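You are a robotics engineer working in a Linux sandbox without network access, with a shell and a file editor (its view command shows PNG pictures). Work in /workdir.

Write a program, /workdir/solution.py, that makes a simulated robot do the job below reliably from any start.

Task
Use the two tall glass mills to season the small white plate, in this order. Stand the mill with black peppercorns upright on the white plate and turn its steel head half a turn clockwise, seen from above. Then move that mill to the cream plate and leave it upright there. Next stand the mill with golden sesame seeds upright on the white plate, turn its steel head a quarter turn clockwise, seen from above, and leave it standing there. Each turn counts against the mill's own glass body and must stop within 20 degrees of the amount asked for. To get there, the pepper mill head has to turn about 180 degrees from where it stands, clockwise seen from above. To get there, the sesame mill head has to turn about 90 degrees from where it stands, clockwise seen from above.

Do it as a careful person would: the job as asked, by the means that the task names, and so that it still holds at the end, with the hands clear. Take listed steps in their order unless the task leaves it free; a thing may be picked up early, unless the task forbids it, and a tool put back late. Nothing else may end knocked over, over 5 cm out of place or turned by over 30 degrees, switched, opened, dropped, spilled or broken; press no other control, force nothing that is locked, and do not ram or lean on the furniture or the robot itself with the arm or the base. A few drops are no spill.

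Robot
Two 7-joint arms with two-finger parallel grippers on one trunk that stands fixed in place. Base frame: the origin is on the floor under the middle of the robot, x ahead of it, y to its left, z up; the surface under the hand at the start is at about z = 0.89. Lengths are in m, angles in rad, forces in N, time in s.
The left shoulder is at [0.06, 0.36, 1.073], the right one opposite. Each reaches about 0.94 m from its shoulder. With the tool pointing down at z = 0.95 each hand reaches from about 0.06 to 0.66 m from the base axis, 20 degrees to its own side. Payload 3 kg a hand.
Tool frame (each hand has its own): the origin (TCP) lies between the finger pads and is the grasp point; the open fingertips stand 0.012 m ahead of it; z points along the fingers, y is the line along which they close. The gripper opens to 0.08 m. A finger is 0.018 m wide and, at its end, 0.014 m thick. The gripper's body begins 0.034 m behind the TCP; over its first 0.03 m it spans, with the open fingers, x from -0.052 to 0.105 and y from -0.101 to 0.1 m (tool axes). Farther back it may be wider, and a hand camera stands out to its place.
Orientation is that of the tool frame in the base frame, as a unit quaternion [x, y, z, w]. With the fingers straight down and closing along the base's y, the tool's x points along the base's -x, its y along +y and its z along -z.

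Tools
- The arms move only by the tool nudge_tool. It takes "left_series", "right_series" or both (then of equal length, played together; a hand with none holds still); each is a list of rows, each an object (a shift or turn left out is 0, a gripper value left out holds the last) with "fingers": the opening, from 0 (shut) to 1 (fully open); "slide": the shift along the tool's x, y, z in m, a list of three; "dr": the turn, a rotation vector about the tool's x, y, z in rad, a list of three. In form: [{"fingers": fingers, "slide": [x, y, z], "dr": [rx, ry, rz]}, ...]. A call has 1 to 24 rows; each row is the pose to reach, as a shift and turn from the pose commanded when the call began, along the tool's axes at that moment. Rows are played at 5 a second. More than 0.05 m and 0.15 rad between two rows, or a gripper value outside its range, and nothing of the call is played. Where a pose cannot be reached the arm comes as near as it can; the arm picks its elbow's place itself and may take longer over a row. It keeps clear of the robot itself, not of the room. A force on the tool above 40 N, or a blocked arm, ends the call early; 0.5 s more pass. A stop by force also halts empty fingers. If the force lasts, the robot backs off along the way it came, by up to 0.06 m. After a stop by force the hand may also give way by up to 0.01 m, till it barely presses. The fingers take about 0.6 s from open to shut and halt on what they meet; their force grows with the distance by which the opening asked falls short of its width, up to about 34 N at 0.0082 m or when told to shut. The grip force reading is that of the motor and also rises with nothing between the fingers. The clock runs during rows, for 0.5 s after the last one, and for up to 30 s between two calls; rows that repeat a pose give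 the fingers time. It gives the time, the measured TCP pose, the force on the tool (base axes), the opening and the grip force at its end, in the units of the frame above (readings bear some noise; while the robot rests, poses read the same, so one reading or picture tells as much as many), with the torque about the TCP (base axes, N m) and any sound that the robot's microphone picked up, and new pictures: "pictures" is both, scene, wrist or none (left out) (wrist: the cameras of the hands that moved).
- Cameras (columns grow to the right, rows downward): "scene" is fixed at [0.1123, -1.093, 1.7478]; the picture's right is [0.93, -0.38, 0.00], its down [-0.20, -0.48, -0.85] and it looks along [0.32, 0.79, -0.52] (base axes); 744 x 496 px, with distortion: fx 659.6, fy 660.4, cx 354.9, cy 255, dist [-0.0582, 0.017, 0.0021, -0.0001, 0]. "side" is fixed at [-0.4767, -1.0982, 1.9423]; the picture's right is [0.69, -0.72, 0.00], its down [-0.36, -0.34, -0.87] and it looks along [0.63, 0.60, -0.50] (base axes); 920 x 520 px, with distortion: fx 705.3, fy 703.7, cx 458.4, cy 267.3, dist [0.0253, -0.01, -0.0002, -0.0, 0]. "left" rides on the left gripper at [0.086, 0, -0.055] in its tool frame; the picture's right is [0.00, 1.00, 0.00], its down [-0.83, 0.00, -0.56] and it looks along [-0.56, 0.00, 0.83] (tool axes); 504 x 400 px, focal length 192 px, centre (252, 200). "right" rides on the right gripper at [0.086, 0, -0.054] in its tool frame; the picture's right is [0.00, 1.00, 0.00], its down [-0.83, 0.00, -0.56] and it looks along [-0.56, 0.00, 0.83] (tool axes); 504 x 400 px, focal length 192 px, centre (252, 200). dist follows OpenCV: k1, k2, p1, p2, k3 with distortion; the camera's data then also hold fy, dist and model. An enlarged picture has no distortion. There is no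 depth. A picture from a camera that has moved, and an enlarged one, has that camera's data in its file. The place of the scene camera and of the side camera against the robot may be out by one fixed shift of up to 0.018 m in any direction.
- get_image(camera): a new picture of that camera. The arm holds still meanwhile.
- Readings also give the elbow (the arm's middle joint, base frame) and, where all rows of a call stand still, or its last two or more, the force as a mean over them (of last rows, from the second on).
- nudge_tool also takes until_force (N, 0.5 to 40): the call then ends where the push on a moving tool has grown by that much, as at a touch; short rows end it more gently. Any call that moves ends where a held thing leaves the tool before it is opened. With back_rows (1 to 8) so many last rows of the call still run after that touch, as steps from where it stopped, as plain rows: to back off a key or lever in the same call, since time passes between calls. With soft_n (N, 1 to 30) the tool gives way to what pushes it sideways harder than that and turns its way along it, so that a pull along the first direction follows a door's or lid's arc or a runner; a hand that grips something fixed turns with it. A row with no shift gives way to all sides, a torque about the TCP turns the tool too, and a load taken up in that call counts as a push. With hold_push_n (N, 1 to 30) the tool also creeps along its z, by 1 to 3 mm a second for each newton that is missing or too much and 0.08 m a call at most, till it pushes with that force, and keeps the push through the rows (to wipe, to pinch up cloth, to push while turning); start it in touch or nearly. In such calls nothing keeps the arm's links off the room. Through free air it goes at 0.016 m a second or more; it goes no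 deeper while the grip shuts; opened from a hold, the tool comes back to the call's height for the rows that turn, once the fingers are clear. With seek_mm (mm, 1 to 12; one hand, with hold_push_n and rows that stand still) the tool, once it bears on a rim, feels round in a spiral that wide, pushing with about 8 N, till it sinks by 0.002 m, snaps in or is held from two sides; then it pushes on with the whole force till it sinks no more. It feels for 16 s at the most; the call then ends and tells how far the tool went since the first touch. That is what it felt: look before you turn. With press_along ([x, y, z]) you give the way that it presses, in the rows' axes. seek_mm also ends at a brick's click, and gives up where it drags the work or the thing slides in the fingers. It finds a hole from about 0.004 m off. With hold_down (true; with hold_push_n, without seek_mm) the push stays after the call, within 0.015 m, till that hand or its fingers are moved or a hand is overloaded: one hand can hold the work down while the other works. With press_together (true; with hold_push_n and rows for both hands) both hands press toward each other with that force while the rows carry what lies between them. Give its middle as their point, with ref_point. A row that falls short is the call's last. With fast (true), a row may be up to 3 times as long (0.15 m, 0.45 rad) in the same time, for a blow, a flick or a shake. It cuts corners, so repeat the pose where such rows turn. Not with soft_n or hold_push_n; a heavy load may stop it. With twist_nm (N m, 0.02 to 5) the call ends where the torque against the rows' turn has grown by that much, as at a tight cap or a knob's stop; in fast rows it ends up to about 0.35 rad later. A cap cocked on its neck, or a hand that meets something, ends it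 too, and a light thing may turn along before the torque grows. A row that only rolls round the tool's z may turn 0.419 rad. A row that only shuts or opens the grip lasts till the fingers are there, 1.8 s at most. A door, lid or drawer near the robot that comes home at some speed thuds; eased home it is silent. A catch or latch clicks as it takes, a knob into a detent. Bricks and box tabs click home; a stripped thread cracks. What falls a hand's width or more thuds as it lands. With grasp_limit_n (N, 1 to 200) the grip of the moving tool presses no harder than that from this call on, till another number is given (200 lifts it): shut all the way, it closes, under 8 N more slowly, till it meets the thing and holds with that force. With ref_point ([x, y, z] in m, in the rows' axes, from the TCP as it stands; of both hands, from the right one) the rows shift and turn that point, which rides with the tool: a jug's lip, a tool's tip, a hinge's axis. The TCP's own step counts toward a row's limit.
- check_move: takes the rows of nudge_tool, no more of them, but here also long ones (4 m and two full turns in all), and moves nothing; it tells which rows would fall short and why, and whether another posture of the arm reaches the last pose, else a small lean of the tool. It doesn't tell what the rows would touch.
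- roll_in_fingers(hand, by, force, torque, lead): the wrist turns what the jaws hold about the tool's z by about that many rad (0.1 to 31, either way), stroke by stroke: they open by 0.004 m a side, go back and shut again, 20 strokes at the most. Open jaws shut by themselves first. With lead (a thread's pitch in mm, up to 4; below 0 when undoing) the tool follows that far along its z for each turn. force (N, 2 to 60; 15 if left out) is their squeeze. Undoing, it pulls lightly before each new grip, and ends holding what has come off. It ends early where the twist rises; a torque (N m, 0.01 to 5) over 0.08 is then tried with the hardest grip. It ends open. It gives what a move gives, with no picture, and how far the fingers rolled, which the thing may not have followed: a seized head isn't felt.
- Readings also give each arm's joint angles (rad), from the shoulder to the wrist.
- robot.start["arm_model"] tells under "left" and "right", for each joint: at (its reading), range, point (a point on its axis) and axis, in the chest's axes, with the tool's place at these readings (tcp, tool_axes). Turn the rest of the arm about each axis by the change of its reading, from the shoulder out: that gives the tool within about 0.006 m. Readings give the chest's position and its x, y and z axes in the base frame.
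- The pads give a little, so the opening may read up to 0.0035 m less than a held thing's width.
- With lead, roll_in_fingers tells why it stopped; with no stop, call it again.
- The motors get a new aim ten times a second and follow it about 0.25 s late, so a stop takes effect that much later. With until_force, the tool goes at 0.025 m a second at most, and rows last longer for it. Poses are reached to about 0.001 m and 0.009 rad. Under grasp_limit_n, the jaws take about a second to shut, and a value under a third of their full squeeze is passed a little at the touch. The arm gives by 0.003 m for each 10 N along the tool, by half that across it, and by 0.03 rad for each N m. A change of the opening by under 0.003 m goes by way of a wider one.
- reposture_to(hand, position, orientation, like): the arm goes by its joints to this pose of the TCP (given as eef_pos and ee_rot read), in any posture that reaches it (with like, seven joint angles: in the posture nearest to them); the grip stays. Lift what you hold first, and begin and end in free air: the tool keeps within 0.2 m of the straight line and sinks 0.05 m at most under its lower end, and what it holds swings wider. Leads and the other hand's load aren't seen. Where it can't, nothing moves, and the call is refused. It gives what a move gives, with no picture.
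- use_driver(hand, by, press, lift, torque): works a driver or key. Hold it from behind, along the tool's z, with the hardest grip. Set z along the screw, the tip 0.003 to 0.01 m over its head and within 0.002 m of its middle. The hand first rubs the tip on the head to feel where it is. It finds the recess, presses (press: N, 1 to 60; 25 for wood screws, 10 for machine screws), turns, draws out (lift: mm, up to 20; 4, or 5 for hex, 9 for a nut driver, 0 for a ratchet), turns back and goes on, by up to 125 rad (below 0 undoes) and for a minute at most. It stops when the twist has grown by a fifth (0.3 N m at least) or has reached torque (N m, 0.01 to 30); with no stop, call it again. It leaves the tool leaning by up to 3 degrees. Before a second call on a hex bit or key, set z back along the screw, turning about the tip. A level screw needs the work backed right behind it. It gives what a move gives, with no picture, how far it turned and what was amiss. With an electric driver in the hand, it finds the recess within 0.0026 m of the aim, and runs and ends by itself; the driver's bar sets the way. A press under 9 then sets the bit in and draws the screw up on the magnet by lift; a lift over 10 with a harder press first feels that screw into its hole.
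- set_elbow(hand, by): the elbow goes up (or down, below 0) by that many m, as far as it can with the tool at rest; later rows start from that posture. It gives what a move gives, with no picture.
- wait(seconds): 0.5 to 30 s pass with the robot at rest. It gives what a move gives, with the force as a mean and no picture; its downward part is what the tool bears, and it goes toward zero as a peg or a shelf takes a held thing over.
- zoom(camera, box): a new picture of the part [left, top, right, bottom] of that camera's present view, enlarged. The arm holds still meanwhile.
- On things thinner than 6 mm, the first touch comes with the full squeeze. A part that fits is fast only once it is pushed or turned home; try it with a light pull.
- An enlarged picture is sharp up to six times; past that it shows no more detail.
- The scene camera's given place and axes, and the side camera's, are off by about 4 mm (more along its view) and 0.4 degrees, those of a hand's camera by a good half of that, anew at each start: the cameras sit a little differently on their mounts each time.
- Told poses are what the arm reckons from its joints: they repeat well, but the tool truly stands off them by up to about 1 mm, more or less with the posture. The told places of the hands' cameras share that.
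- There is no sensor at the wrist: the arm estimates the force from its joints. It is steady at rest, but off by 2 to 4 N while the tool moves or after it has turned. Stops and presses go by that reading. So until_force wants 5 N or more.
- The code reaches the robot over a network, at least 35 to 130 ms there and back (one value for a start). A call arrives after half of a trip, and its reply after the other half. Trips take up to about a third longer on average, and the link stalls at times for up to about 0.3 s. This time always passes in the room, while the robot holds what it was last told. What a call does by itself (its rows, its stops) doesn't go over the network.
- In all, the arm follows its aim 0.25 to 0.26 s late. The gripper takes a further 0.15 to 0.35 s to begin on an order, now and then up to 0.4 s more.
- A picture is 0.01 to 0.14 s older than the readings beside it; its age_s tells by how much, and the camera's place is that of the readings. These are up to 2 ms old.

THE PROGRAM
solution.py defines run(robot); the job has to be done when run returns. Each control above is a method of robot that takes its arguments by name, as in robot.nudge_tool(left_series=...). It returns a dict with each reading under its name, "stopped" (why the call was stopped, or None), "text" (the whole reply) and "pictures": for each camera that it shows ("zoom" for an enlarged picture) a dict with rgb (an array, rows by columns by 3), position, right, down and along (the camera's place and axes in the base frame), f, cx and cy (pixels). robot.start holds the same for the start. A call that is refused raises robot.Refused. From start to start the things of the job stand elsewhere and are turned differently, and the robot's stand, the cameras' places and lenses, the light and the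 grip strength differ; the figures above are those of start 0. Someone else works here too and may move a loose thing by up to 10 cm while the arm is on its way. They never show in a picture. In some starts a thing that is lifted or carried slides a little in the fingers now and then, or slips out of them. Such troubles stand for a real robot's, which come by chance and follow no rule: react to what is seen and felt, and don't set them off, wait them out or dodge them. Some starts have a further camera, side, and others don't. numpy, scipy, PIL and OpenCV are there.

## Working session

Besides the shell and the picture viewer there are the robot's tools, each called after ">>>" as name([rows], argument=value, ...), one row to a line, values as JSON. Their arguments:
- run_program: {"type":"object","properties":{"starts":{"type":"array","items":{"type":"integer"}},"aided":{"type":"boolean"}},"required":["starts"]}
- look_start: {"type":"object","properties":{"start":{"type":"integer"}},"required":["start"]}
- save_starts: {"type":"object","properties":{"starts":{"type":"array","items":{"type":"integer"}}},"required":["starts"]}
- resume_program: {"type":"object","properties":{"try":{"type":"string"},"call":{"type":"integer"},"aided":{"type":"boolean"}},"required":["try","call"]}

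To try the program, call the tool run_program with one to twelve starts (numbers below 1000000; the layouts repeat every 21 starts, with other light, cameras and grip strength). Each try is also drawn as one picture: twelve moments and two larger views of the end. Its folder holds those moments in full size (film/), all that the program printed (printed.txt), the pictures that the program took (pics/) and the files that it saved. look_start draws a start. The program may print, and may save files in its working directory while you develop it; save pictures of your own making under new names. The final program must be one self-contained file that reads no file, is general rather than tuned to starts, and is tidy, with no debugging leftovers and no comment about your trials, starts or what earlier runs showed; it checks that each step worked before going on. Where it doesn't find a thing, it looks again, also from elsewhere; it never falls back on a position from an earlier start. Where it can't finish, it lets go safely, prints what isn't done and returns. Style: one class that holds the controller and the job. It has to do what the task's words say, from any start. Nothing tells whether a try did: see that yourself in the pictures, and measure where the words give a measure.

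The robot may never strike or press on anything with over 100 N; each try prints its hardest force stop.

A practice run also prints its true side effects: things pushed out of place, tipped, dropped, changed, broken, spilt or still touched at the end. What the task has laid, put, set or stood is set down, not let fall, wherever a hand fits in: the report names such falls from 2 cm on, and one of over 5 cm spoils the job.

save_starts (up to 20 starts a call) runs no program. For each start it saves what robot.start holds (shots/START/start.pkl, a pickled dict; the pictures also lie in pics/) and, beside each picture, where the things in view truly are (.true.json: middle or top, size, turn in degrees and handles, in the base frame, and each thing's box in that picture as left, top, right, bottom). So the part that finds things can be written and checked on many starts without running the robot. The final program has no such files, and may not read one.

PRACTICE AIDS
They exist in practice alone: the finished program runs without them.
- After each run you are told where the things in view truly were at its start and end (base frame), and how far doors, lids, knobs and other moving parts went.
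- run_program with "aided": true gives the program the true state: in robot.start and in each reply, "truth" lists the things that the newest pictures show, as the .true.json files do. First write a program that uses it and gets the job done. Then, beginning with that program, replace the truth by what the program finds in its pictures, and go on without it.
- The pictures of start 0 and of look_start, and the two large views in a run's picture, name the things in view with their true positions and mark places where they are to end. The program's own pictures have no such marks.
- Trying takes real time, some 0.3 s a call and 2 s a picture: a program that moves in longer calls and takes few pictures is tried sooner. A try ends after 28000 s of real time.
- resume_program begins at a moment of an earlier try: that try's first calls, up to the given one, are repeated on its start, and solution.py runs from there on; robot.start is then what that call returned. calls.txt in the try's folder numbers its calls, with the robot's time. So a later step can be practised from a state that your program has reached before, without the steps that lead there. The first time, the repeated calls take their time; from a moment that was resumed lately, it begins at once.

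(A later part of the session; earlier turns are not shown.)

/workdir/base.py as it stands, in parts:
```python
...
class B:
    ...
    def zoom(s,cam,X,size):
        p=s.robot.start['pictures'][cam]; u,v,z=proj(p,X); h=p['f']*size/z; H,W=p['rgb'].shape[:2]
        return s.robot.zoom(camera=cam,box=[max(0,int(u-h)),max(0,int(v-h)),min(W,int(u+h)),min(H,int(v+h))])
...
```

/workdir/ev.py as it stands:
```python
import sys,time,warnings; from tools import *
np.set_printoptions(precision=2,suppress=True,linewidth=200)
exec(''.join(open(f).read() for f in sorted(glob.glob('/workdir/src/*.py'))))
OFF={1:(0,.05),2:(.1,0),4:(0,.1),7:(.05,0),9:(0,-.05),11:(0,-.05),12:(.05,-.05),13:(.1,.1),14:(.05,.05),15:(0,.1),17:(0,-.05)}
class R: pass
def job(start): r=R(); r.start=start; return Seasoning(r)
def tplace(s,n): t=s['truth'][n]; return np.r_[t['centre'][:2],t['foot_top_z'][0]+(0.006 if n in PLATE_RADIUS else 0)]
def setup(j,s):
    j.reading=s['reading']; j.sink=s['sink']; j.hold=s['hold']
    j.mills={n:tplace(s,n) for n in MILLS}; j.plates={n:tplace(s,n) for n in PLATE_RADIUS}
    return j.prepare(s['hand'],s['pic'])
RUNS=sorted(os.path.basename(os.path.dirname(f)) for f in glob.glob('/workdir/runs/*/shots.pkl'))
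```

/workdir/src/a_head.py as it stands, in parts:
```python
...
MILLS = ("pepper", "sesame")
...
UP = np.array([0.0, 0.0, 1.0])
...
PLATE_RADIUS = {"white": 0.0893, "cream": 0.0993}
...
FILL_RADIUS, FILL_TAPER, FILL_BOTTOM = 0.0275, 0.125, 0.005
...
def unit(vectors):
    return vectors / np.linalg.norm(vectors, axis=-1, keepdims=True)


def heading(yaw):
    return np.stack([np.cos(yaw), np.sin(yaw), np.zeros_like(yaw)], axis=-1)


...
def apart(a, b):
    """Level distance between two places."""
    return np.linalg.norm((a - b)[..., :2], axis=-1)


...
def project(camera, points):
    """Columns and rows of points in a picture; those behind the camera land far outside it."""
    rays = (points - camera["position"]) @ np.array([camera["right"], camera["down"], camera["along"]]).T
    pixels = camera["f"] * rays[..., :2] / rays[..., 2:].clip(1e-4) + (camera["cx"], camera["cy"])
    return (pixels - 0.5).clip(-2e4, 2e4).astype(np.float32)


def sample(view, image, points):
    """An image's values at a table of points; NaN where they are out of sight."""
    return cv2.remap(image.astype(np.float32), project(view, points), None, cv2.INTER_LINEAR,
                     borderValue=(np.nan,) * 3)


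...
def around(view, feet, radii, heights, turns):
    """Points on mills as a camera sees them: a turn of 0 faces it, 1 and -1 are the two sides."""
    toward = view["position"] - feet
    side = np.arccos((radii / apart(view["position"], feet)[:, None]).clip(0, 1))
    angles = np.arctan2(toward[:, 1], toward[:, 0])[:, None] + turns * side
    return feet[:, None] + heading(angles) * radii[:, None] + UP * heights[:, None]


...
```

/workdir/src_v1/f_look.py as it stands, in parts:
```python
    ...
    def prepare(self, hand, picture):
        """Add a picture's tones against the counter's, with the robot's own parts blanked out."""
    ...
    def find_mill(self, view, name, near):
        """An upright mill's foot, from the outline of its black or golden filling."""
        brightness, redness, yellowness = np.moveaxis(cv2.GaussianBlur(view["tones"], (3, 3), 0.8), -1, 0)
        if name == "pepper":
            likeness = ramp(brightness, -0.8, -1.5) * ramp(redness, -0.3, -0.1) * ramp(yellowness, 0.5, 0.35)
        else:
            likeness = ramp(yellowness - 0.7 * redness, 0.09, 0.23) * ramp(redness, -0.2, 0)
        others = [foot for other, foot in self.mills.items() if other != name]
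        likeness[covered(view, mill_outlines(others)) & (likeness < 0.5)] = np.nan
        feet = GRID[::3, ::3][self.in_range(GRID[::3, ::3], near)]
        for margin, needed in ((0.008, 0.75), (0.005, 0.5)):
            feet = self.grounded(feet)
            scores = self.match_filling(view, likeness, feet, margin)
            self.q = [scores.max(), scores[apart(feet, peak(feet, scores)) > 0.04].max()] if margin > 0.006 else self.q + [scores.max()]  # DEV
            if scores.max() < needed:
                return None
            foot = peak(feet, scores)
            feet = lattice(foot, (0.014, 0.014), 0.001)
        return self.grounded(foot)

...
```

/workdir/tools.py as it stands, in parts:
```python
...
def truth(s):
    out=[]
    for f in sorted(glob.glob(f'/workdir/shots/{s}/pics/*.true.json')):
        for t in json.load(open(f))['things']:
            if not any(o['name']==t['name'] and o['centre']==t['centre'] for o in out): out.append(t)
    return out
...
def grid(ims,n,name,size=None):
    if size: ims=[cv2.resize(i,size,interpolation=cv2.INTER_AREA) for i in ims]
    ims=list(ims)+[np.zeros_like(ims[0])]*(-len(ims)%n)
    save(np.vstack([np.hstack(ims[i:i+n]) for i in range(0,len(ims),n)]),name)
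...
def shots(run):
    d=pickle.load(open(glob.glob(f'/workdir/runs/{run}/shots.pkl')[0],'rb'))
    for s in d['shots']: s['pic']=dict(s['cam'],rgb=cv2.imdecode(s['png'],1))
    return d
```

```bash
cd /workdir && grep -v "^  [0-9]" runs/012_start123/log.txt | grep -v "travel\|route" | cut -c1-190 | head -62; echo ======; grep -v "^  [0-9]" runs/012_start113/log.txt | sed 's/.way_in.*.way.:/ /' | cut -c1-170 | head -48
```

```text
  shot 0 left call 2 f 192
  shot 1 right call 4 f 192
  shot 2 right call 5 f 192
      sink [ 0.7463 -0.4706] [0.93 0.67]
      white [0.705  0.0535] [-2.  -3.5] [ 0.76  0.42 -0.01] 
      cream [ 0.4349 -0.322 ] [-1.1 -1. ] [0.89 0.37 0.1 ] 
      pepper [0.8903 0.0107] [ 0.3 -1.3] [0.87 0.35 0.72] 
      sesame [ 0.8928 -0.0518] [2.8 4.2] [0.95 0.53 0.79] 
  shot 3 left call 6 f 192
      white [0.71  0.058] [3. 1.] [ 0.73  0.47 -0.01] 
      cream [ 0.4367 -0.3237] [ 0.7 -2.7] [0.57 0.53 0.1 ] 
      pepper [0.8985 0.0038] [ 8.5 -8.2] [0.92 0.45 0.73] 
      sesame [ 0.9026 -0.0679] [ 12.6 -11.9] [0.85 0.52 0.64] 
   merged {'pepper': [2.0, -2.7], 'sesame': [2.2, -0.4], 'white': [1.6, 0.4], 'cream': [-0.7, -1.0]}
  shot 4 right call 7 f 280
      white [0.7043 0.0523] [-2.7 -4.7] [ 0.78  0.24 -0.01] 
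      cream [ 0.436  -0.3217] [ 0.  -0.7] [0.91 0.18 0.1 ] 
      pepper [0.8894 0.0102] [-0.6 -1.8] [0.77 0.41 0.71] 
      sesame [ 0.8902 -0.0539] [0.2 2.1] [0.99 0.56 0.88] 
  shot 5 left call 8 f 413
      white [0.7106 0.0551] [ 3.6 -1.9] [ 0.78  0.2  -0.01] 
      cream [ 0.436  -0.3234] [ 0.  -2.4] [0.67 0.24 0.1 ] 
      pepper [0.8957 0.0063] [ 5.7 -5.7] [0.87 0.4  0.71] 
      sesame [ 0.899  -0.0645] [ 9.  -8.5] [0.97 0.53 0.91] 
   merged {'pepper': [1.2, -2.2], 'sesame': [1.0, -0.3], 'white': [1.2, -1.4], 'cream': [-0.1, -0.9]}
> bring ['pepper', 'white']
< plan_fetch {'grasp': {'hand': 'right', 'yaw': -0.151, 'pitch': 0.0, 'height': 0.128, 'opening': 0.054, 'way_in': 0.248, 'clear': 0.223, 'cost': 0.249}, 'way': 5, 'clear': 0.223, 'merit': 0
> make_room ['pepper']
< plan_fetch {'grasp': {'hand': 'left', 'yaw': -0.038, 'pitch': 0.0, 'height': 0.128, 'opening': 0.08, 'way_in': 0.245, 'clear': 0.46, 'cost': 0.13}, 'way': 3, 'clear': 0.46, 'merit': 0.394}
< plan_fetch {'grasp': {'hand': 'left', 'yaw': -0.002, 'pitch': 0.052, 'height': 0.128, 'opening': 0.08, 'way_in': 0.245, 'clear': 0.631, 'cost': 0.159}, 'way': 5, 'clear': 0.631, 'merit': 0
< plan_fetch {'grasp': {'hand': 'left', 'yaw': 0.077, 'pitch': -0.052, 'height': 0.11, 'opening': 0.054, 'way_in': 0.245, 'clear': 0.25, 'cost': 0.206}, 'way': 6, 'clear': 0.197, 'merit': -0
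< plan_fetch {'grasp': {'hand': 'left', 'yaw': -0.004, 'pitch': 0.052, 'height': 0.128, 'opening': 0.054, 'way_in': 0.245, 'clear': 0.627, 'cost': 0.253}, 'way': 5, 'clear': 0.627, 'merit': 
< plan_fetch {'grasp': {'hand': 'right', 'yaw': 0.089, 'pitch': -0.052, 'height': 0.11, 'opening': 0.054, 'way_in': 0.246, 'clear': 0.332, 'cost': 0.142}, 'way': 6, 'clear': 0.214, 'merit': 
< plan_fetch {'grasp': {'hand': 'left', 'yaw': 0.01, 'pitch': 0.052, 'height': 0.128, 'opening': 0.08, 'way_in': 0.245, 'clear': 0.658, 'cost': 0.143}, 'way': 5, 'clear': 0.658, 'merit': 0.5
< plan_fetch {'grasp': {'hand': 'left', 'yaw': 0.069, 'pitch': -0.052, 'height': 0.11, 'opening': 0.054, 'way_in': 0.245, 'clear': 0.19, 'cost': 0.198}, 'way': 6, 'clear': 0.19, 'merit': -0.
< plan_fetch {'grasp': {'hand': 'left', 'yaw': -0.013, 'pitch': 0.052, 'height': 0.128, 'opening': 0.08, 'way_in': 0.245, 'clear': 0.607, 'cost': 0.14}, 'way': 3, 'clear': 0.607, 'merit': 0.
< plan_fetch {'grasp': {'hand': 'left', 'yaw': 0.106, 'pitch': -0.052, 'height': 0.11, 'opening': 0.054, 'way_in': 0.246, 'clear': 0.292, 'cost': 0.213}, 'way': 6, 'clear': 0.241, 'merit': 0
< plan_fetch {'grasp': {'hand': 'left', 'yaw': -0.175, 'pitch': 0.105, 'height': 0.128, 'opening': 0.08, 'way_in': 0.249, 'clear': 0.406, 'cost': 0.223}, 'way': 3, 'clear': 0.406, 'merit': 0
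< plan_fetch None 1.4s
< plan_fetch None 1.3s
< plan_fetch None 0.7s
< plan_fetch {'grasp': {'hand': 'left', 'yaw': 0.023, 'pitch': 0.052, 'height': 0.128, 'opening': 0.08, 'way_in': 0.245, 'clear': 0.564, 'cost': 0.141}, 'way': 4, 'clear': 0.564, 'merit': 0.
< plan_fetch {'grasp': {'hand': 'right', 'yaw': -0.138, 'pitch': 0.0, 'height': 0.128, 'opening': 0.08, 'way_in': 0.247, 'clear': 0.246, 'cost': 0.14}, 'way': 5, 'clear': 0.246, 'merit': 0.1
< plan_fetch {'grasp': {'hand': 'left', 'yaw': -0.043, 'pitch': 0.052, 'height': 0.128, 'opening': 0.08, 'way_in': 0.245, 'clear': 0.541, 'cost': 0.147}, 'way': 5, 'clear': 0.541, 'merit': 0
< plan_detour None 26.8s
< plan_fetch {'grasp': {'hand': 'left', 'yaw': 0.131, 'pitch': 0.0, 'height': 0.11, 'opening': 0.08, 'way_in': 0.1, 'clear': 1.0, 'cost': 0.0}, 'way': 3, 'clear': 1.0, 'merit': 1.069} 1.6s
< plan_fetch {'grasp': {'hand': 'right', 'yaw': -0.313, 'pitch': 0.105, 'height': 0.128, 'opening': 0.054, 'way_in': 0.257, 'clear': 0.224, 'cost': 0.298}, 'way': 4, 'clear': 0.221, 'merit':
< plan_fetch {'grasp': {'hand': 'right', 'yaw': -0.232, 'pitch': 0.0, 'height': 0.11, 'opening': 0.08, 'way_in': 0.1, 'clear': 1.0, 'cost': 0.0}, 'way': 3, 'clear': 1.0, 'merit': 1.046} 1.4s
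< plan_fetch {'grasp': {'hand': 'left', 'yaw': -0.122, 'pitch': 0.052, 'height': 0.128, 'opening': 0.054, 'way_in': 0.247, 'clear': 0.237, 'cost': 0.267}, 'way': 6, 'clear': 0.237, 'merit': 
< plan_fetch {'grasp': {'hand': 'right', 'yaw': -0.262, 'pitch': 0.0, 'height': 0.11, 'opening': 0.08, 'way_in': 0.1, 'clear': 1.0, 'cost': 0.0}, 'way': 3, 'clear': 1.0, 'merit': 1.054} 1.7s
< plan_fetch {'grasp': {'hand': 'left', 'yaw': -0.205, 'pitch': 0.105, 'height': 0.128, 'opening': 0.054, 'way_in': 0.25, 'clear': 0.322, 'cost': 0.33}, 'way': 6, 'clear': 0.322, 'merit': -0
< plan_detour {'grasp': {'hand': 'left', 'yaw': -0.205, 'pitch': 0.105, 'height': 0.128, 'opening': 0.054, 'way_in': 0.25, 'clear': 0.322, 'cost': 0.33}, 'way': 6, 'clear': 0.322, 'merit': -
> move_mill ['pepper']
> take ['pepper']
  shot 6 left call 13 f 192
      white [0.7061 0.058 ] [-0.9  1. ] [ 0.85  0.36 -0.01] 
      cream NOT FOUND  [0.17 0.  ] 
      pepper NOT FOUND  [0.7  0.39] 
      sesame [ 0.8904 -0.0574] [ 0.4 -1.4] [1.   0.55 0.96] 
   merged {'pepper': [1.2, -2.2], 'sesame': [0.5, -1.1], 'white': [-0.4, 0.5], 'cream': [-0.1, -0.9]}
< take False 0.3s
> withdraw []
======
  shot 0 left call 2 f 192
  shot 1 right call 4 f 192
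  shot 2 right call 5 f 192
      sink [ 0.744  -0.4719] [0.91 0.64]
      white [0.4233 0.0896] [-0.7  1.6] [ 0.6   0.46 -0.03] 
      cream [ 0.3839 -0.1751] [-0.1  0.9] [0.81 0.37 0.08] 
      pepper NOT FOUND  [0.61 0.31] 
      sesame [ 0.7529 -0.0798] [8.9 4.2] [0.85 0.48 0.62] 
  shot 3 left call 6 f 192
      white [0.421 0.093] [-3.  5.] [ 0.62  0.46 -0.03] 
      cream NOT FOUND  [0.53 0.  ] 
      pepper [ 0.8376 -0.0407] [-5.4  7.3] [0.93 0.56 0.69] 
      sesame [ 0.74   -0.0799] [-4.   4.1] [0.97 0.51 0.78] 
   merged {'sesame': [2.5, 0.9], 'pepper': [-5.4, 7.3], 'white': [-1.7, 3.5], 'cream': [-0.1, 0.9]}
  shot 4 right call 7 f 320
      white [0.424  0.0871] [ 0.  -0.9] [ 0.76  0.19 -0.03] 
      cream [ 0.3837 -0.1753] [-0.3  0.7] [0.91 0.27 0.08] 
      pepper [ 0.8467 -0.0443] [3.7 3.7] [0.97 0.48 0.88] 
      sesame [ 0.7488 -0.0812] [4.8 2.8] [1.   0.57 0.83] 
  shot 5 left call 8 f 404
      white [0.422 0.092] [-2.  4.] [ 0.81  0.24 -0.03] 
      cream [ 0.38  -0.168] [-4.  8.] [0.74 0.18 0.09] 
      pepper [ 0.8359 -0.0411] [-7.1  6.9] [0.98 0.53 0.9 ] 
      sesame [ 0.7395 -0.0792] [-4.5  4.8] [1.   0.54 0.95] 
   merged {'sesame': [0.7, 1.2], 'pepper': [-0.8, 2.3], 'white': [-0.8, 2.0], 'cream': [-1.3, 1.9]}
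> bring ['pepper', 'white']
< plan_fetch None 0.6s
> make_room ['pepper']
< plan_fetch None 0.6s
< plan_fetch {'grasp': {'hand': 'right', 'yaw': -0.729, 'pitch': 0.105, 'height': 0.128, 'opening': 0.08,   7, 'clear': 0.219, 'merit': 0.014} 2.3s
< plan_fetch {'grasp': {'hand': 'right', 'yaw': -0.521, 'pitch': 0.0, 'height': 0.11, 'opening': 0.08,   8, 'clear': 0.216, 'merit': 0.167} 1.8s
< plan_fetch None 0.5s
< plan_fetch {'grasp': {'hand': 'right', 'yaw': -0.45, 'pitch': -0.052, 'height': 0.11, 'opening': 0.08,   8, 'clear': 0.395, 'merit': 0.329} 1.8s
< plan_fetch {'grasp': {'hand': 'right', 'yaw': -0.42, 'pitch': -0.052, 'height': 0.11, 'opening': 0.08,   8, 'clear': 0.33, 'merit': 0.272} 2.4s
< plan_fetch {'grasp': {'hand': 'right', 'yaw': -0.454, 'pitch': -0.052, 'height': 0.11, 'opening': 0.08,   7, 'clear': 0.404, 'merit': 0.343} 2.1s
< plan_fetch {'grasp': {'hand': 'left', 'yaw': 0.267, 'pitch': -0.052, 'height': 0.11, 'opening': 0.08,   6, 'clear': 0.212, 'merit': 0.13} 1.9s
< plan_fetch {'grasp': {'hand': 'right', 'yaw': -0.431, 'pitch': -0.052, 'height': 0.11, 'opening': 0.08,   8, 'clear': 0.354, 'merit': 0.295} 2.4s
< plan_fetch {'grasp': {'hand': 'right', 'yaw': -0.372, 'pitch': 0.0, 'height': 0.098, 'opening': 0.08,   8, 'clear': 0.114, 'merit': -0.028} 1.9s
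< plan_fetch {'grasp': {'hand': 'left', 'yaw': 0.29, 'pitch': -0.052, 'height': 0.11, 'opening': 0.08,   8, 'clear': 0.218, 'merit': 0.143} 2.0s
< plan_fetch {'grasp': {'hand': 'right', 'yaw': -0.385, 'pitch': -0.052, 'height': 0.11, 'opening': 0.08,   8, 'clear': 0.275, 'merit': 0.209} 2.0s
< plan_detour None 21.6s
< plan_fetch {'grasp': {'hand': 'right', 'yaw': 0.013, 'pitch': 0.0, 'height': 0.11, 'opening': 0.08,   4, 'clear': 1.0, 'merit': 1.037} 1.6s
< plan_fetch None 0.6s
< plan_fetch {'grasp': {'hand': 'right', 'yaw': 0.024, 'pitch': 0.0, 'height': 0.11, 'opening': 0.08,   4, 'clear': 1.0, 'merit': 1.047} 1.6s
< plan_fetch None 0.5s
< plan_fetch {'grasp': {'hand': 'right', 'yaw': -0.291, 'pitch': 0.0, 'height': 0.11, 'opening': 0.08,   6, 'clear': 1.0, 'merit': 1.001} 1.2s
< plan_fetch None 0.5s
< plan_fetch {'grasp': {'hand': 'right', 'yaw': -0.135, 'pitch': 0.0, 'height': 0.11, 'opening': 0.08,   5, 'clear': 1.0, 'merit': 1.02} 1.4s
```

```bash
cd /workdir && export OMP_NUM_THREADS=1 && cat > dbg2.py <<'EOF'
from ev import *
print([t for t in truth(0) if t['name']=='wooden spatula'])
d=shots('012_start123'); j=job(d['start']); ims=[]
for i in (6,):
    s=d['shots'][i]; v=setup(j,s); im=s['pic']['rgb']
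    u=project(v,j.mills['pepper']+0.1*UP).astype(int)
    ims.append(cv2.resize(np.pad(im,((200,200),(200,200),(0,0)))[u[1]+200-60:u[1]+200+90,u[0]+200-75:u[0]+200+75],(500,500),interpolation=cv2.INTER_CUBIC))
for i in (4,5):
    s=d['shots'][i]; v=setup(j,s); im=s['pic']['rgb'].copy()
    c=np.r_[0.745,-0.045,0.89+0.227]; u=project(v,c).astype(int); k=5
    crop=cv2.resize(np.pad(im,((200,200),(200,200),(0,0)))[u[1]+200-50:u[1]+200+50,u[0]+200-50:u[0]+200+50],(500,500),interpolation=cv2.INTER_CUBIC)
    for a in np.linspace(-0.03,0.03,5):
        for ang,col in((-38,(0,255,0)),(52,(255,0,0))):
            p=(project(v,c+a*heading(np.radians(ang)))-u+50+0.5)*k; cv2.circle(crop,tuple(p.astype(int).tolist()),3,col,-1)
    ims.append(crop)
grid(ims,3,'a')
EOF
python dbg2.py
```

```text
[{'name': 'wooden spatula', 'centre': [0.745, -0.045, 1.285], 'size': [0.055, 0.007, 0.335], 'yaw': -38.0, 'tilt': 0, 'foot_top_z': [1.117, 1.452], 'box': [163, 254, 199, 352]}]
```

View /workdir/v/a.png

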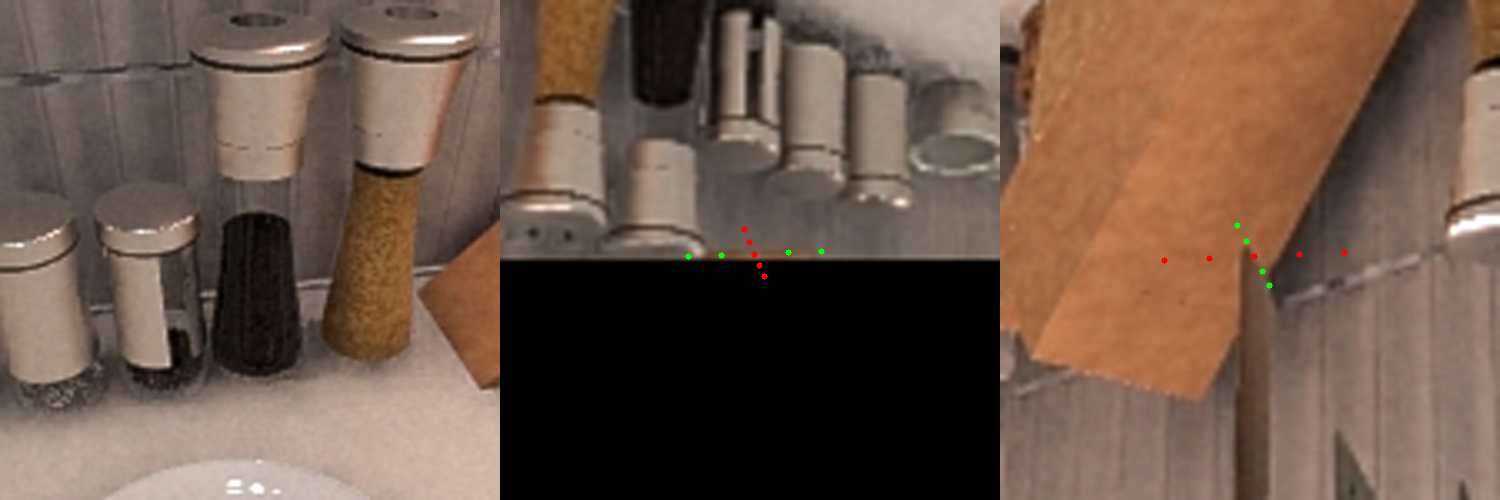

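```bash
cd /workdir && export OMP_NUM_THREADS=1 && cat >> ev.py <<'EOF'
def setup(j,s,run=None):
    j.reading=s['reading']; j.hold=s['hold']
    j.sink=s['sink'] if run is None else np.array([0.745,-0.473])+OFF.get(int(run.split('start')[1])%21,(0,0))
    for h,v in s.get('sideways',{}).items(): j.mounts[h]['sideways']=v
    j.mills={n:tplace(s,n) for n in MILLS}; j.plates={n:tplace(s,n) for n in PLATE_RADIUS}
    return j.prepare(s['hand'],s['pic'])
EOF
cat > dbg3.py <<'EOF'
from ev import *
warnings.simplefilter('ignore')
for run in RUNS:
    if run<'010': continue
    d=shots(run); j=job(d['start']); I=[];O=[];B=[]
    for s in d['shots'][:14]:
        if 'pepper' not in s['fresh'] or s['hold']: continue
        v=setup(j,s,run); f=j.mills['pepper'][None]
        h=np.repeat(np.linspace(.02,.08,5),2); t=np.tile([-1,1.],5)
        i=sample(v,v['tones'],around(v,f,FILL_RADIUS-FILL_TAPER*h-0.009,h,t))[0,:,0]
        o=sample(v,v['tones'],around(v,f,FILL_RADIUS-FILL_TAPER*h+0.009,h,t))[0,:,0]
        I+=list(i);O+=list(o)
    print(run,'in',np.nanpercentile(I,[10,50,80]),'out',np.nanpercentile(O,[10,25,50]),'counter',j.mounts['left']['counter'][0].round(2),j.mounts['right']['counter'][0].round(2))
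EOF
python dbg3.py
```

```text
010_start43 in [-2.18 -1.94 -1.81] out [-1.09 -0.56 -0.32] counter 5.04 5.21
010_start46 in [-2.24 -1.98 -1.77] out [-1.12 -0.54 -0.25] counter 5.0 5.11
010_start47 in [-2.03 -1.81 -1.67] out [-0.53 -0.19 -0.12] counter 5.18 5.18
010_start50 in [-2.16 -1.93 -1.74] out [-0.76 -0.65 -0.33] counter 5.12 5.07
010_start52 in [-2.42 -2.06 -1.77] out [-1.61 -1.21 -0.97] counter 5.13 5.23
010_start57 in [-2.2  -1.91 -1.76] out [-1.   -0.4  -0.27] counter 5.14 5.26
010_start60 in [-2.42 -2.03 -1.72] out [-1.71 -1.2  -0.92] counter 5.12 5.09
010_start61 in [-2.26 -1.92 -1.78] out [-0.88 -0.52 -0.29] counter 4.96 5.09
011_start0 in [-2.2  -1.84 -1.64] out [-0.78 -0.32 -0.16] counter 5.06 5.01
012_start106 in [-2.25 -1.97 -1.86] out [-0.87 -0.57 -0.3 ] counter 5.09 5.15
012_start107 in [-2.29 -1.94 -1.71] out [-0.33 -0.26 -0.17] counter 5.14 5.19
012_start108 in [-2.11 -1.85 -1.69] out [-0.28 -0.18 -0.1 ] counter 4.93 5.03
012_start109 in [-2.17 -1.92 -1.79] out [-1.33 -0.56 -0.29] counter 5.24 5.06
012_start111 in [-2.18 -1.86 -1.7 ] out [-0.55 -0.27 -0.12] counter 5.08 5.15
012_start113 in [-2.13 -1.92 -1.64] out [-0.81 -0.7  -0.55] counter 5.39 5.16
012_start115 in [-2.39 -2.08 -1.83] out [-1.67 -1.28 -1.09] counter 5.26 5.36
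012_start123 in [-2.43 -2.15 -1.96] out [-1.73 -1.31 -1.04] counter 5.34 5.09
```

```bash
cd /workdir && export OMP_NUM_THREADS=1 && cat > ev3.py <<'EOF'
"""per shot: scores of find_* in whole-range mode; saves a table"""
from ev import *
from multiprocessing import Pool
warnings.simplefilter('ignore')
NAMES=sys.argv[1].split(','); NEAR=len(sys.argv)>2 and sys.argv[2]=='near'; FROM=sys.argv[3] if len(sys.argv)>3 else '011'
def one(run):
    d=shots(run); j=job(d['start']); out=[]; seen=set()
    for i,s in enumerate(d['shots']):
        if i<2 or not s['truth']: continue
        todo=[]
        for n in NAMES:
            key=(n,tuple(np.round(s['pic']['position'],2)),s['pic']['f']<200,tuple(tplace(s,n).round(2)),bool(s['hold']) and tuple(np.round(s['reading'][s['hold']['hand']+'_eef_pos'],1)),n in PLATE_RADIUS and tuple(np.round([tplace(s,m) for m in MILLS],1).ravel()))
            if key in seen or (s['hold'] and s['hold']['name']==n): continue
            seen.add(key); todo.append(n)
        if not todo: continue
        v=setup(j,s,run)
        for n in todo:
            t=tplace(s,n); r=(j.find_mill if n in MILLS else j.find_plate)(v,n,t+(.004,-.003,0) if NEAR else None)
            u=project(v,t); H,W=v['rgb'].shape[:2]; vis=n in s['fresh'] and 10<u[0]<W-10 and 10<u[1]<H-10 and np.isfinite(v['tones'][int(u[1]),int(u[0]),0])
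            e=None if r is None else (r-t)*1e3; a=unit((t-v['position'])*(1,1,0))
            out.append(dict(run=run,i=i,n=n,hand=s['hand'],kind='close' if v['position'][2]<1.2 else 'whole' if v['f']<200 else 'zoom',vis=vis,hold=bool(s['hold']),q=[float(x) for x in j.q],e=None if e is None else (e@a,np.cross(a,e)[2]),dist=apart(t,v['position'])))
    return out
if __name__=='__main__':
    T=sum(Pool(2).map(one,[r for r in RUNS if r>=FROM],1),[]); pickle.dump(T,open('ev3.pkl','wb'))
    for n in NAMES:
        for kind in('whole','zoom','close'):
            A=[t for t in T if t['n']==n and t['kind']==kind]; ok=[t for t in A if t['e'] and np.hypot(*t['e'])<25]; bad=[t for t in A if t['e'] and np.hypot(*t['e'])>=25]; miss=[t for t in A if not t['e'] and t['vis'] and not t['hold']]
            if not ok: continue
            E=np.array([t['e'] for t in ok])
            print(n,kind,'ok',len(ok),'q',np.percentile([t['q'][0] for t in ok],[0,10,50]),'2nd max %.2f'%max(t['q'][1] for t in ok),'range',np.r_[E[:,0].mean(),E[:,0].std(),abs(E[:,0]).max()].round(1),'lat',np.r_[E[:,1].std(),abs(E[:,1]).max()].round(1))
            print('   miss',len(miss),[(t['run'][9:],t['i'],round(t['q'][0],2)) for t in miss[:9]],'BAD',len(bad),[(t['run'][9:],t['i'],round(t['q'][0],2),int(np.hypot(*t['e']))) for t in bad[:9]])
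EOF
time python ev3.py pepper,sesame; sed -i 's/ramp(brightness, -0.8, -1.5)/ramp(brightness, -1.05, -1.65)/' src/f_look.py; python ev3.py pepper
```

```text
pepper whole ok 17 q [0.8  0.85 0.92] 2nd max 0.59 range [ 4.5  6.2 15. ] lat [2.9 8.5]
   miss 1 [('115', 2, 0.7)] BAD 0 []
pepper zoom ok 72 q [0.84 0.95 1.  ] 2nd max 0.65 range [-0.4  3.7 10.2] lat [2.1 7.7]
   miss 2 [('115', 4, 0.68), ('123', 4, 0.74)] BAD 0 []
pepper close ok 83 q [0.76 0.85 1.  ] 2nd max 0.70 range [-1.3  2.5  5.8] lat [1.2 5.3]
   miss 9 [('115', 6, 0.7), ('115', 13, 0.69), ('115', 19, 0.73), ('123', 6, 0.7), ('123', 12, 0.72), ('123', 16, 0.71), ('123', 22, 0.73), ('123', 27, 0.7), ('123', 35, 0.74)] BAD 0 []
sesame whole ok 23 q [0.8  0.82 0.94] 2nd max 0.57 range [ 8.4  7.2 19.6] lat [2.5 6.1]
   miss 1 [('109', 3, 0.28)] BAD 0 []
sesame zoom ok 82 q [0.83 0.94 1.  ] 2nd max 0.75 range [ 2.2  6.  13.8] lat [2.2 6.5]
   miss 1 [('109', 5, 0.44)] BAD 0 []
sesame close ok 101 q [0.8  0.95 1.  ] 2nd max 0.60 range [0.2 2.6 5.7] lat [1.5 5.1]
   miss 8 [('0', 7, 0.71), ('0', 8, 0.57), ('0', 17, 0.3), ('106', 9, 0.65), ('108', 6, 0.74), ('115', 45, 0.39), ('115', 46, 0.28), ('115', 47, 0.32)] BAD 0 []
pepper whole ok 17 q [0.78 0.85 0.91] 2nd max 0.52 range [ 5.   6.7 17.4] lat [3.7 9.7]
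   miss 1 [('107', 3, 0.71)] BAD 0 []
pepper zoom ok 74 q [0.76 0.89 0.99] 2nd max 0.60 range [ 0.3  4.  11.2] lat [2.2 8.7]
   miss 0 [] BAD 0 []
pepper close ok 90 q [0.77 0.89 0.99] 2nd max 0.64 range [-0.1  2.3  5.4] lat [1.2 5.6]
   miss 2 [('0', 9, 0.61), ('115', 19, 0.66)] BAD 0 []
real	0m35.696s
user	0m57.829s
sys	0m7.888s
```

```bash
cd /workdir && grep -n -A8 "shot 6 " runs/012_start109/log.txt | cut -c1-150; grep -B7 "shot 6 " runs/012_start109/log.txt | cut -c1-150 | grep merged;  grep -B14 "shot 6 " runs/012_start109/log.txt | cut -c1-150 | grep merged; grep -B9 -A6 "travel False" runs/012_start109/log.txt | cut -c1-330;  grep "merged\|^  [0-9]* nudg" runs/012_start108/log.txt | sed -n '/ 14[0-9] nudg/,$p' | head -22 | cut -c1-140
```

```text
38:  shot 6 right call 12 f 192
39-      white NOT FOUND  [0.23 0.  ] 
40-      cream NOT FOUND  [0.56 0.  ] 
41-      pepper [0.7793 0.1097] [-4.7  1.7] [0.98 0.48 0.96] 
42-      sesame [0.8866 0.0455] [-3.4  1.5] [1.   0.56 0.97] 
43-   merged {'pepper': [-2.9, 1.2], 'sesame': [-3.4, 1.5], 'white': [1.1, 1.2], 'cream': [2.2, -0.4]}
44-  13 nudg r 14.5 [0.6503, 0.1306, 1.0399] F [2.9, 5.8, 5.7] w 0.0801 0.1   
45-< take False 0.4s
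46-> withdraw []
   merged {'pepper': [1.1, -0.3], 'sesame': [13.6, 5.3], 'white': [1.1, 1.2], 'cream': [2.2, -0.4]}
> grind ['pepper']
> bring ['pepper', 'white']
< plan_turn {'hand': 'left', 'grasp': {'hand': 'right', 'yaw': 0.258, 'pitch': 0.0, 'height': 0.098, 'opening': 0.08, 'way_in': 0.1, 'clear': 1.0, 'cost': 0.0}, 'span': 1.571, 'clear': 1.0, 'merit': 0.864} 3.8s
> take ['pepper']
> travel ['right']
< plan_route 2 0.0s
  53 repo r 63.2 [0.45, -0.3751, 1.2516] F [-1.6, -2.7, -4.7] w 0.0799 0.1 dq 0.019  
  54 repo r 65.1 [0.5328, -0.1983, 1.1875] F [-1.7, -0.9, -2.6] w 0.0799 0.0 dq 0.025  
  55 repo r 67.0 [0.4363, 0.0554, 1.0337] F [-0.4, 2.0, -0.2] w 0.0799 0.0 dq 0.180  
< travel False 0.0s
< take False 0.0s
> withdraw []
> travel ['right']
< plan_route 2 0.0s
  56 repo r 68.9 [0.5329, -0.1991, 1.1901] F [-0.4, 1.6, -2.8] w 0.0799 0.0 dq 0.011  
  57 repo r 70.6 [0.452, -0.3776, 1.2488] F [-1.2, -1.3, -4.1] w 0.0799 0.0 dq 0.010  
  140 nudg r 195.3 [0.5257, 0.0212, 1.0124] F [-0.1, -0.2, -0.1] w 0.0417 35.3  stopped in row 7 (right hand): the force on the tool changed
  141 nudg r 196.5 [0.5259, 0.0211, 1.0124] F [0.5, 0.2, 0.3] w 0.0417 35.4  stopped in row 3 (right hand): the force on the tool changed by
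   merged {'pepper': [-0.1, 1.8], 'sesame': [0.8, -0.9], 'white': [-0.7, 2.1], 'cream': [-1.8, 3.0]}
  143 nudg r 198.3 [0.5259, 0.0211, 1.0124] F [1.3, 1.3, -1.1] w 0.08 0.0   
  144 nudg r 199.5 [0.4668, 0.0597, 1.0125] F [-0.3, -0.1, -0.5] w 0.08 0.0   
   merged {'pepper': [-0.1, 2.1], 'sesame': [-0.9, 0.3], 'white': [-0.4, 2.3], 'cream': [-1.8, 3.1]}
   merged {'pepper': [0.6, 4.1], 'sesame': [1.5, 1.7], 'white': [0.1, 2.1], 'cream': [-1.4, 3.7]}
  154 nudg l 216.8 [0.4275, -0.03, 0.9951] F [1.4, -0.2, -0.1] w 0.08 0.0   
   merged {'pepper': [0.6, 4.1], 'sesame': [1.8, 1.8], 'white': [0.2, 2.0], 'cream': [-1.5, 3.6]}
  156 nudg l 218.4 [0.4743, -0.0108, 0.9933] F [1.4, -2.7, 0.6] w 0.08 0.1   
   merged {'pepper': [0.6, 4.1], 'sesame': [2.9, 2.3], 'white': [0.2, 2.0], 'cream': [-1.4, 3.7]}
  158 nudg l 220.5 [0.52, 0.0091, 0.9941] F [1.8, -1.9, -0.7] w 0.08 0.0   
  159 nudg l 222.1 [0.5206, 0.0088, 0.9942] F [1.8, -0.3, 0.6] w 0.0425 36.7   
  162 nudg r 226.5 [0.5198, 0.0097, 1.1172] F [2.3, 3.0, 4.8] w 0.08 0.0   
  163 nudg r 229.0 [0.5199, 0.0095, 1.0725] F [0.1, 0.9, -0.6] w 0.08 0.0   
  164 nudg r 230.9 [0.5198, 0.01, 1.073] F [-2.5, 1.0, -0.7] w 0.0573 37.4   
  165 nudg r 234.5 [0.5213, 0.008, 1.0729] F [-4.7, -4.0, -2.8] w 0.0573 36.7   
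  166 nudg r 236.4 [0.5211, 0.0077, 1.0728] F [-1.7, -1.1, -6.8] w 0.0796 0.1   
  167 nudg r 240.0 [0.5207, 0.0107, 1.0709] F [-0.4, -0.1, -1.8] w 0.0796 0.1   
  168 nudg r 241.4 [0.5176, 0.0078, 1.1521] F [-0.4, -0.5, -1.7] w 0.0796 0.1   
  171 nudg l 246.9 [0.5204, 0.0095, 0.9943] F [1.5, -0.7, 0.9] w 0.08 0.2   
  172 nudg l 248.3 [0.4284, -0.03, 0.9945] F [1.9, -0.7, -1.7] w 0.08 0.1   
```

```bash
cd /workdir && sed -n '/^  12[0-9] nudg/,/^  145 /p' runs/012_start108/log.txt | grep "in hand\|^  [0-9]\|plan\|^[<>]" | cut -c1-170; grep -h "in hand" runs/01[12]*/log.txt | awk '{print $NF}' | sort -n | uniq -c; grep -c " wait " runs/01[12]*/log.txt
```

```text
  120 nudg r 174.2 [0.6978, 0.0108, 1.0003] F [-1.1, -1.2, 0.6] w 0.08 0.1   
  122 nudg r 175.8 [0.7414, -0.017, 0.9998] F [-2.0, 0.0, 0.5] w 0.08 0.0   
  124 nudg r 177.8 [0.784, -0.0459, 0.9995] F [-1.4, -1.7, 0.5] w 0.08 0.2   
  125 nudg r 180.1 [0.7844, -0.0451, 0.9999] F [-1.4, -2.2, 1.1] w 0.0421 36.3   
< take True 1.2s
> carry ['white']
   in hand [-109.9    0.1   -4. ] tilt 1
< plan_onward {'grasp': {'hand': 'right', 'yaw': -0.579, 'pitch': -0.052, 'height': 0.11, 'opening': 0.08, 'way_in': 0.168, 'clear': 1.0, 'cost': 0.016, 'name': 'sesame',
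  127 nudg r 182.4 [0.783, -0.0451, 1.007] F [-1.1, -1.1, -2.6] w 0.0421 36.5   
   in hand [-110.    -0.7   -2.8] tilt 1
  129 nudg r 184.4 [0.7231, -0.0295, 1.0093] F [-1.1, -0.7, -2.9] w 0.0425 0.0   
  130 wait 185.5 [(0.08, 0.0), (0.0417, 35.0)]
   in hand [-116.7   -0.1   -1.3] tilt 3
  132 nudg r 187.5 [0.6626, -0.0124, 1.0086] F [0.1, -0.9, -3.2] w 0.0417 35.6   
   in hand [-116.6    0.5   -1.6] tilt 3
  134 nudg r 188.8 [0.6623, -0.0137, 1.028] F [-1.7, -1.3, -2.4] w 0.0417 35.1   
   in hand [-117.     0.1   -1.5] tilt 3
  136 nudg r 190.8 [0.5932, 0.0051, 1.0294] F [-1.0, -2.0, -1.6] w 0.0417 35.6   
   in hand [-117.4   -0.1   -1.5] tilt 3
  138 nudg r 192.8 [0.5258, 0.0211, 1.0286] F [-0.8, -1.4, -2.1] w 0.0417 35.8   
   in hand [-117.6   -0.3   -1.2] tilt 3
  140 nudg r 195.3 [0.5257, 0.0212, 1.0124] F [-0.1, -0.2, -0.1] w 0.0417 35.3  stopped in row 7 (right hand): the force on the tool changed by as much as was asked; the 
  141 nudg r 196.5 [0.5259, 0.0211, 1.0124] F [0.5, 0.2, 0.3] w 0.0417 35.4  stopped in row 3 (right hand): the force on the tool changed by as much as was asked; the com
   in hand [-117.4   -0.3   -1.2] tilt 3
> withdraw []
  143 nudg r 198.3 [0.5259, 0.0211, 1.0124] F [1.3, 1.3, -1.1] w 0.08 0.0   
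  144 nudg r 199.5 [0.4668, 0.0597, 1.0125] F [-0.3, -0.1, -0.5] w 0.08 0.0   
> travel ['right']
< plan_route 3 0.1s
  145 repo r 201.2 [0.3879, 0.0505, 1.0352] F [0.1, 0.4, 2.0] w 0.08 0.0 dq 0.032  
    129 0
     39 1
      6 3
runs/011_start0/log.txt:0
runs/012_start106/log.txt:0
runs/012_start107/log.txt:0
runs/012_start108/log.txt:1
runs/012_start109/log.txt:0
runs/012_start111/log.txt:0
runs/012_start113/log.txt:0
runs/012_start115/log.txt:0
runs/012_start123/log.txt:0
```

```bash
cd /workdir && sed -n '140,146p' runs/012_start108/calls.txt | cut -c1-160; cat > solution.py <<'EOF'
def run(robot):
    def show(tag,r):
        p=robot.get_image(camera='right')
        t=[(t['centre'],t['tilt'],t['foot_top_z']) for t in p['truth'] if t['name']=='sesame mill']
        print(tag,r['time'],r['right_eef_pos'],r['right_width'],r['right_contact_force'],t)
    show('start',robot.start)
    show('open',robot.nudge_tool(right_series=[{'fingers':1.0}]*2))
    show('wait',robot.wait(seconds=1))
    show('back',robot.nudge_tool(right_series=[{'slide':[0,0,-0.023*k]} for k in (1,2,3)]))
EOF
```

```text
140 195.3 s nudge_tool
141 196.5 s nudge_tool
142 196.6 s zoom
143 198.3 s nudge_tool
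144 199.5 s nudge_tool
145 201.2 s reposture_to
146 203.1 s reposture_to
```

>>> resume_program(try="012_start108", call=142, aided=true)

```text
start 108: the program ran to its end; ended at 201 s after 7 calls; force stops 0; side effects: none; picture: runs/013_start108/film.png
truly, at the start (base frame, m): pepper mill middle [0.704, 0.121, 0.959], turned 156.0 degrees; side plate middle [0.526, 0.02, 0.9], turned -75.0 degrees; pepper mill head middle [0.704, 0.121, 1.053], turned to 0.0 degrees (shut 0.0, open 360.0); side plate middle [0.601, -0.253, 0.9], turned 180.0 degrees; sesame mill middle [0.782, -0.042, 0.959], turned -167.0 degrees; sesame mill head middle [0.782, -0.042, 1.053], turned to 0.0 degrees (shut 0.0, open 360.0); ladle middle [0.743, 0.136, 1.326], turned -38.0 degrees; serving spoon middle [0.746, 0.099, 1.323], turned -38.0 degrees; cotton glove middle [0.735, -0.184, 1.342], its own corners [[0.681, -0.134, 1.339], [0.697, -0.165, 1.267], [0.772, -0.226, 1.265], [0.761, -0.197, 1.436]], 22% lying open; narrow turner middle [0.744, 0.051, 1.327], turned -38.0 degrees; cotton glove loop middle [0.744, -0.182, 1.447], turned -91.0 degrees; cotton glove loop middle [0.758, -0.182, 1.447], turned -91.0 degrees; palm scrubber middle [0.736, -0.082, 1.36], turned -150.0 degrees; palm scrubber middle [0.754, -0.113, 1.352], turned -150.0 degrees; cotton glove middle [0.767, -0.18, 1.342], its own corners [[0.73, -0.138, 1.265], [0.741, -0.167, 1.436], [0.821, -0.23, 1.339], [0.805, -0.199, 1.267]], 23% lying open; rubber glove middle [0.74, -0.299, 1.285], its own corners [[0.672, -0.261, 1.217], [0.675, -0.28, 1.226], [0.799, -0.334, 1.149], [0.775, -0.307, 1.449]], 15% lying open
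truly, at the end (base frame, m): pepper mill middle [0.6, -0.251, 0.966], turned 155.0 degrees; side plate middle [0.526, 0.02, 0.9], turned -75.0 degrees; pepper mill head middle [0.6, -0.251, 1.059], turned to -180.0 degrees (shut 0.0, open 360.0); side plate middle [0.601, -0.253, 0.9], turned 180.0 degrees; sesame mill middle [0.515, 0.009, 0.966], turned -178.0 degrees; sesame mill head middle [0.515, 0.009, 1.059], turned to 0.0 degrees (shut 0.0, open 360.0); mug middle [0.58, 0.32, 0.937], turned 110.0 degrees; wooden spatula middle [0.745, -0.045, 1.285], turned -38.0 degrees; wide turner middle [0.746, 0.006, 1.32], turned -38.0 degrees; sesame pinch pot middle [0.76, 0.31, 0.913], turned -90.0 degrees; narrow turner middle [0.744, 0.051, 1.327], turned -38.0 degrees; serving spoon middle [0.746, 0.099, 1.323], turned -38.0 degrees; ladle middle [0.743, 0.136, 1.326], turned -38.0 degrees; spice jar cap middle [0.883, 0.067, 0.994], turned -90.0 degrees; spice jar cap middle [0.883, 0.127, 0.994], turned -90.0 degrees; peppercorn jar middle [0.883, 0.067, 0.938], turned -90.0 degrees
truly, parts that move: pepper mill head turns from 0 (shut) to 360 (open) degrees: 0 at the start, -180 to 0 on the way, -180 at the end; sesame mill head turns from 0 (shut) to 360 (open) degrees: 0 at the start, 0 to 0 on the way, 0 at the end; kitchen scale tare button slides from 0 (shut) to 2 (open) mm: -0 at the start, -0 to -0 on the way, -0 at the end; small tongs arm turns from 0 (shut) to 3 (open) degrees: -0 at the start, -0 to -0 on the way, -0 at the end
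start 196.6 [0.5258, 0.0213, 1.0125] 0.0417 [0.5, 0.1, 1.3] [([0.525, 0.022, 0.967], 3, [0.895, 1.038])]
open 198.2 [0.5258, 0.0213, 1.0125] 0.08 [0.5, 1.3, -1.1] [([0.515, 0.009, 0.966], 0, [0.896, 1.035])]
wait 199.9 [0.5258, 0.0212, 1.0124] 0.08 [0.5, 1.5, -1.2] [([0.515, 0.009, 0.966], 0, [0.896, 1.035])]
back 201.2 [0.4677, 0.059, 1.0083] 0.08 [-0.1, -0.4, -0.2] [([0.515, 0.009, 0.966], 0, [0.896, 1.035])]
```

```bash
cd /workdir && cat > solution.py <<'EOF'
def run(robot):
    def show(tag,r):
        p=robot.zoom(camera='right',box=[172,150,332,330])
        t=[(t['centre'],t['tilt'],t['yaw'],t['foot_top_z']) for t in p['truth'] if t['name']=='sesame mill']
        print(tag,r['right_eef_pos'],r['right_width'],r['right_grasp_force'],r['right_contact_force'],t)
    show('start',robot.start)
    for w in (0.045,0.049,0.054,0.06,0.08):
        show(w,robot.nudge_tool(right_series=[{'fingers':w/0.08}]*2))
EOF
```

```text
(no output)
```

>>> resume_program(try="012_start108", call=142, aided=true)

```text
start 108: the program ran to its end; ended at 204 s after 11 calls; force stops 0; side effects: none; picture: runs/014_start108/film.png
truly, at the start (base frame, m): pepper mill middle [0.704, 0.121, 0.959], turned 156.0 degrees; side plate middle [0.526, 0.02, 0.9], turned -75.0 degrees; pepper mill head middle [0.704, 0.121, 1.053], turned to 0.0 degrees (shut 0.0, open 360.0); side plate middle [0.601, -0.253, 0.9], turned 180.0 degrees; sesame mill middle [0.782, -0.042, 0.959], turned -167.0 degrees; sesame mill head middle [0.782, -0.042, 1.053], turned to 0.0 degrees (shut 0.0, open 360.0); ladle middle [0.743, 0.136, 1.326], turned -38.0 degrees; serving spoon middle [0.746, 0.099, 1.323], turned -38.0 degrees; cotton glove middle [0.735, -0.184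, 1.342], its own corners [[0.681, -0.134, 1.339], [0.697, -0.165, 1.267], [0.772, -0.226, 1.265], [0.761, -0.197, 1.436]], 22% lying open; narrow turner middle [0.744, 0.051, 1.327], turned -38.0 degrees; cotton glove loop middle [0.744, -0.182, 1.447], turned -91.0 degrees; cotton glove loop middle [0.758, -0.182, 1.447], turned -91.0 degrees; palm scrubber middle [0.736, -0.082, 1.36], turned -150.0 degrees; palm scrubber middle [0.754, -0.113, 1.352], turned -150.0 degrees; cotton glove middle [0.767, -0.18, 1.342], its own corners [[0.73, -0.138, 1.265], [0.741, -0.167, 1.436], [0.821, -0.23, 1.339], [0.805, -0.199, 1.267]], 23% lying open; rubber glove middle [0.74, -0.299, 1.285], its own corners [[0.672, -0.261, 1.217], [0.675, -0.28, 1.226], [0.799, -0.334, 1.149], [0.775, -0.307, 1.449]], 15% lying open
truly, at the end (base frame, m): pepper mill middle [0.6, -0.251, 0.966], turned 155.0 degrees; side plate middle [0.526, 0.02, 0.9], turned -75.0 degrees; pepper mill head middle [0.6, -0.251, 1.059], turned to -180.0 degrees (shut 0.0, open 360.0); side plate middle [0.601, -0.253, 0.9], turned 180.0 degrees; sesame mill middle [0.521, 0.016, 0.966], turned -178.0 degrees; sesame mill head middle [0.521, 0.016, 1.059], turned to 0.0 degrees (shut 0.0, open 360.0); mug middle [0.58, 0.32, 0.937], turned 110.0 degrees; wooden spatula middle [0.745, -0.045, 1.285], turned -38.0 degrees; wide turner middle [0.746, 0.006, 1.32], turned -38.0 degrees; spice jar cap middle [0.883, 0.067, 0.994], turned -90.0 degrees; narrow turner middle [0.744, 0.051, 1.327], turned -38.0 degrees; peppercorn jar middle [0.883, 0.067, 0.938], turned -90.0 degrees; spice jar cap middle [0.883, 0.127, 0.994], turned -90.0 degrees; serving spoon middle [0.746, 0.099, 1.323], turned -38.0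 degrees; rock sugar jar middle [0.883, 0.127, 0.938], turned -90.0 degrees; ladle middle [0.743, 0.136, 1.326], turned -38.0 degrees
truly, parts that move: pepper mill head turns from 0 (shut) to 360 (open) degrees: 0 at the start, -180 to 0 on the way, -180 at the end; sesame mill head turns from 0 (shut) to 360 (open) degrees: 0 at the start, 0 to 0 on the way, 0 at the end
start [0.5259, 0.021, 1.0124] 0.0417 35.3 [0.5, 0.1, 1.3] [([0.525, 0.022, 0.967], 3, -168.0, [0.895, 1.038])]
0.045 [0.5255, 0.0211, 1.012] 0.0452 2.2 [0.3, 0.8, -1.3] [([0.523, 0.019, 0.967], 3, -179.0, [0.895, 1.039])]
0.049 [0.5254, 0.0211, 1.012] 0.0491 0.1 [-0.1, 1.0, -0.8] [([0.522, 0.018, 0.967], 2, -179.0, [0.896, 1.038])]
0.054 [0.5256, 0.0211, 1.0119] 0.0542 0.0 [0.1, 0.5, -0.7] [([0.521, 0.017, 0.966], 1, -178.0, [0.896, 1.036])]
0.06 [0.5256, 0.0211, 1.0119] 0.0605 0.1 [0.1, 0.9, 0.1] [([0.521, 0.016, 0.966], 0, -178.0, [0.896, 1.035])]
0.08 [0.5256, 0.0211, 1.0119] 0.08 0.0 [0.2, 0.7, -0.1] [([0.521, 0.016, 0.966], 0, -178.0, [0.896, 1.035])]
```

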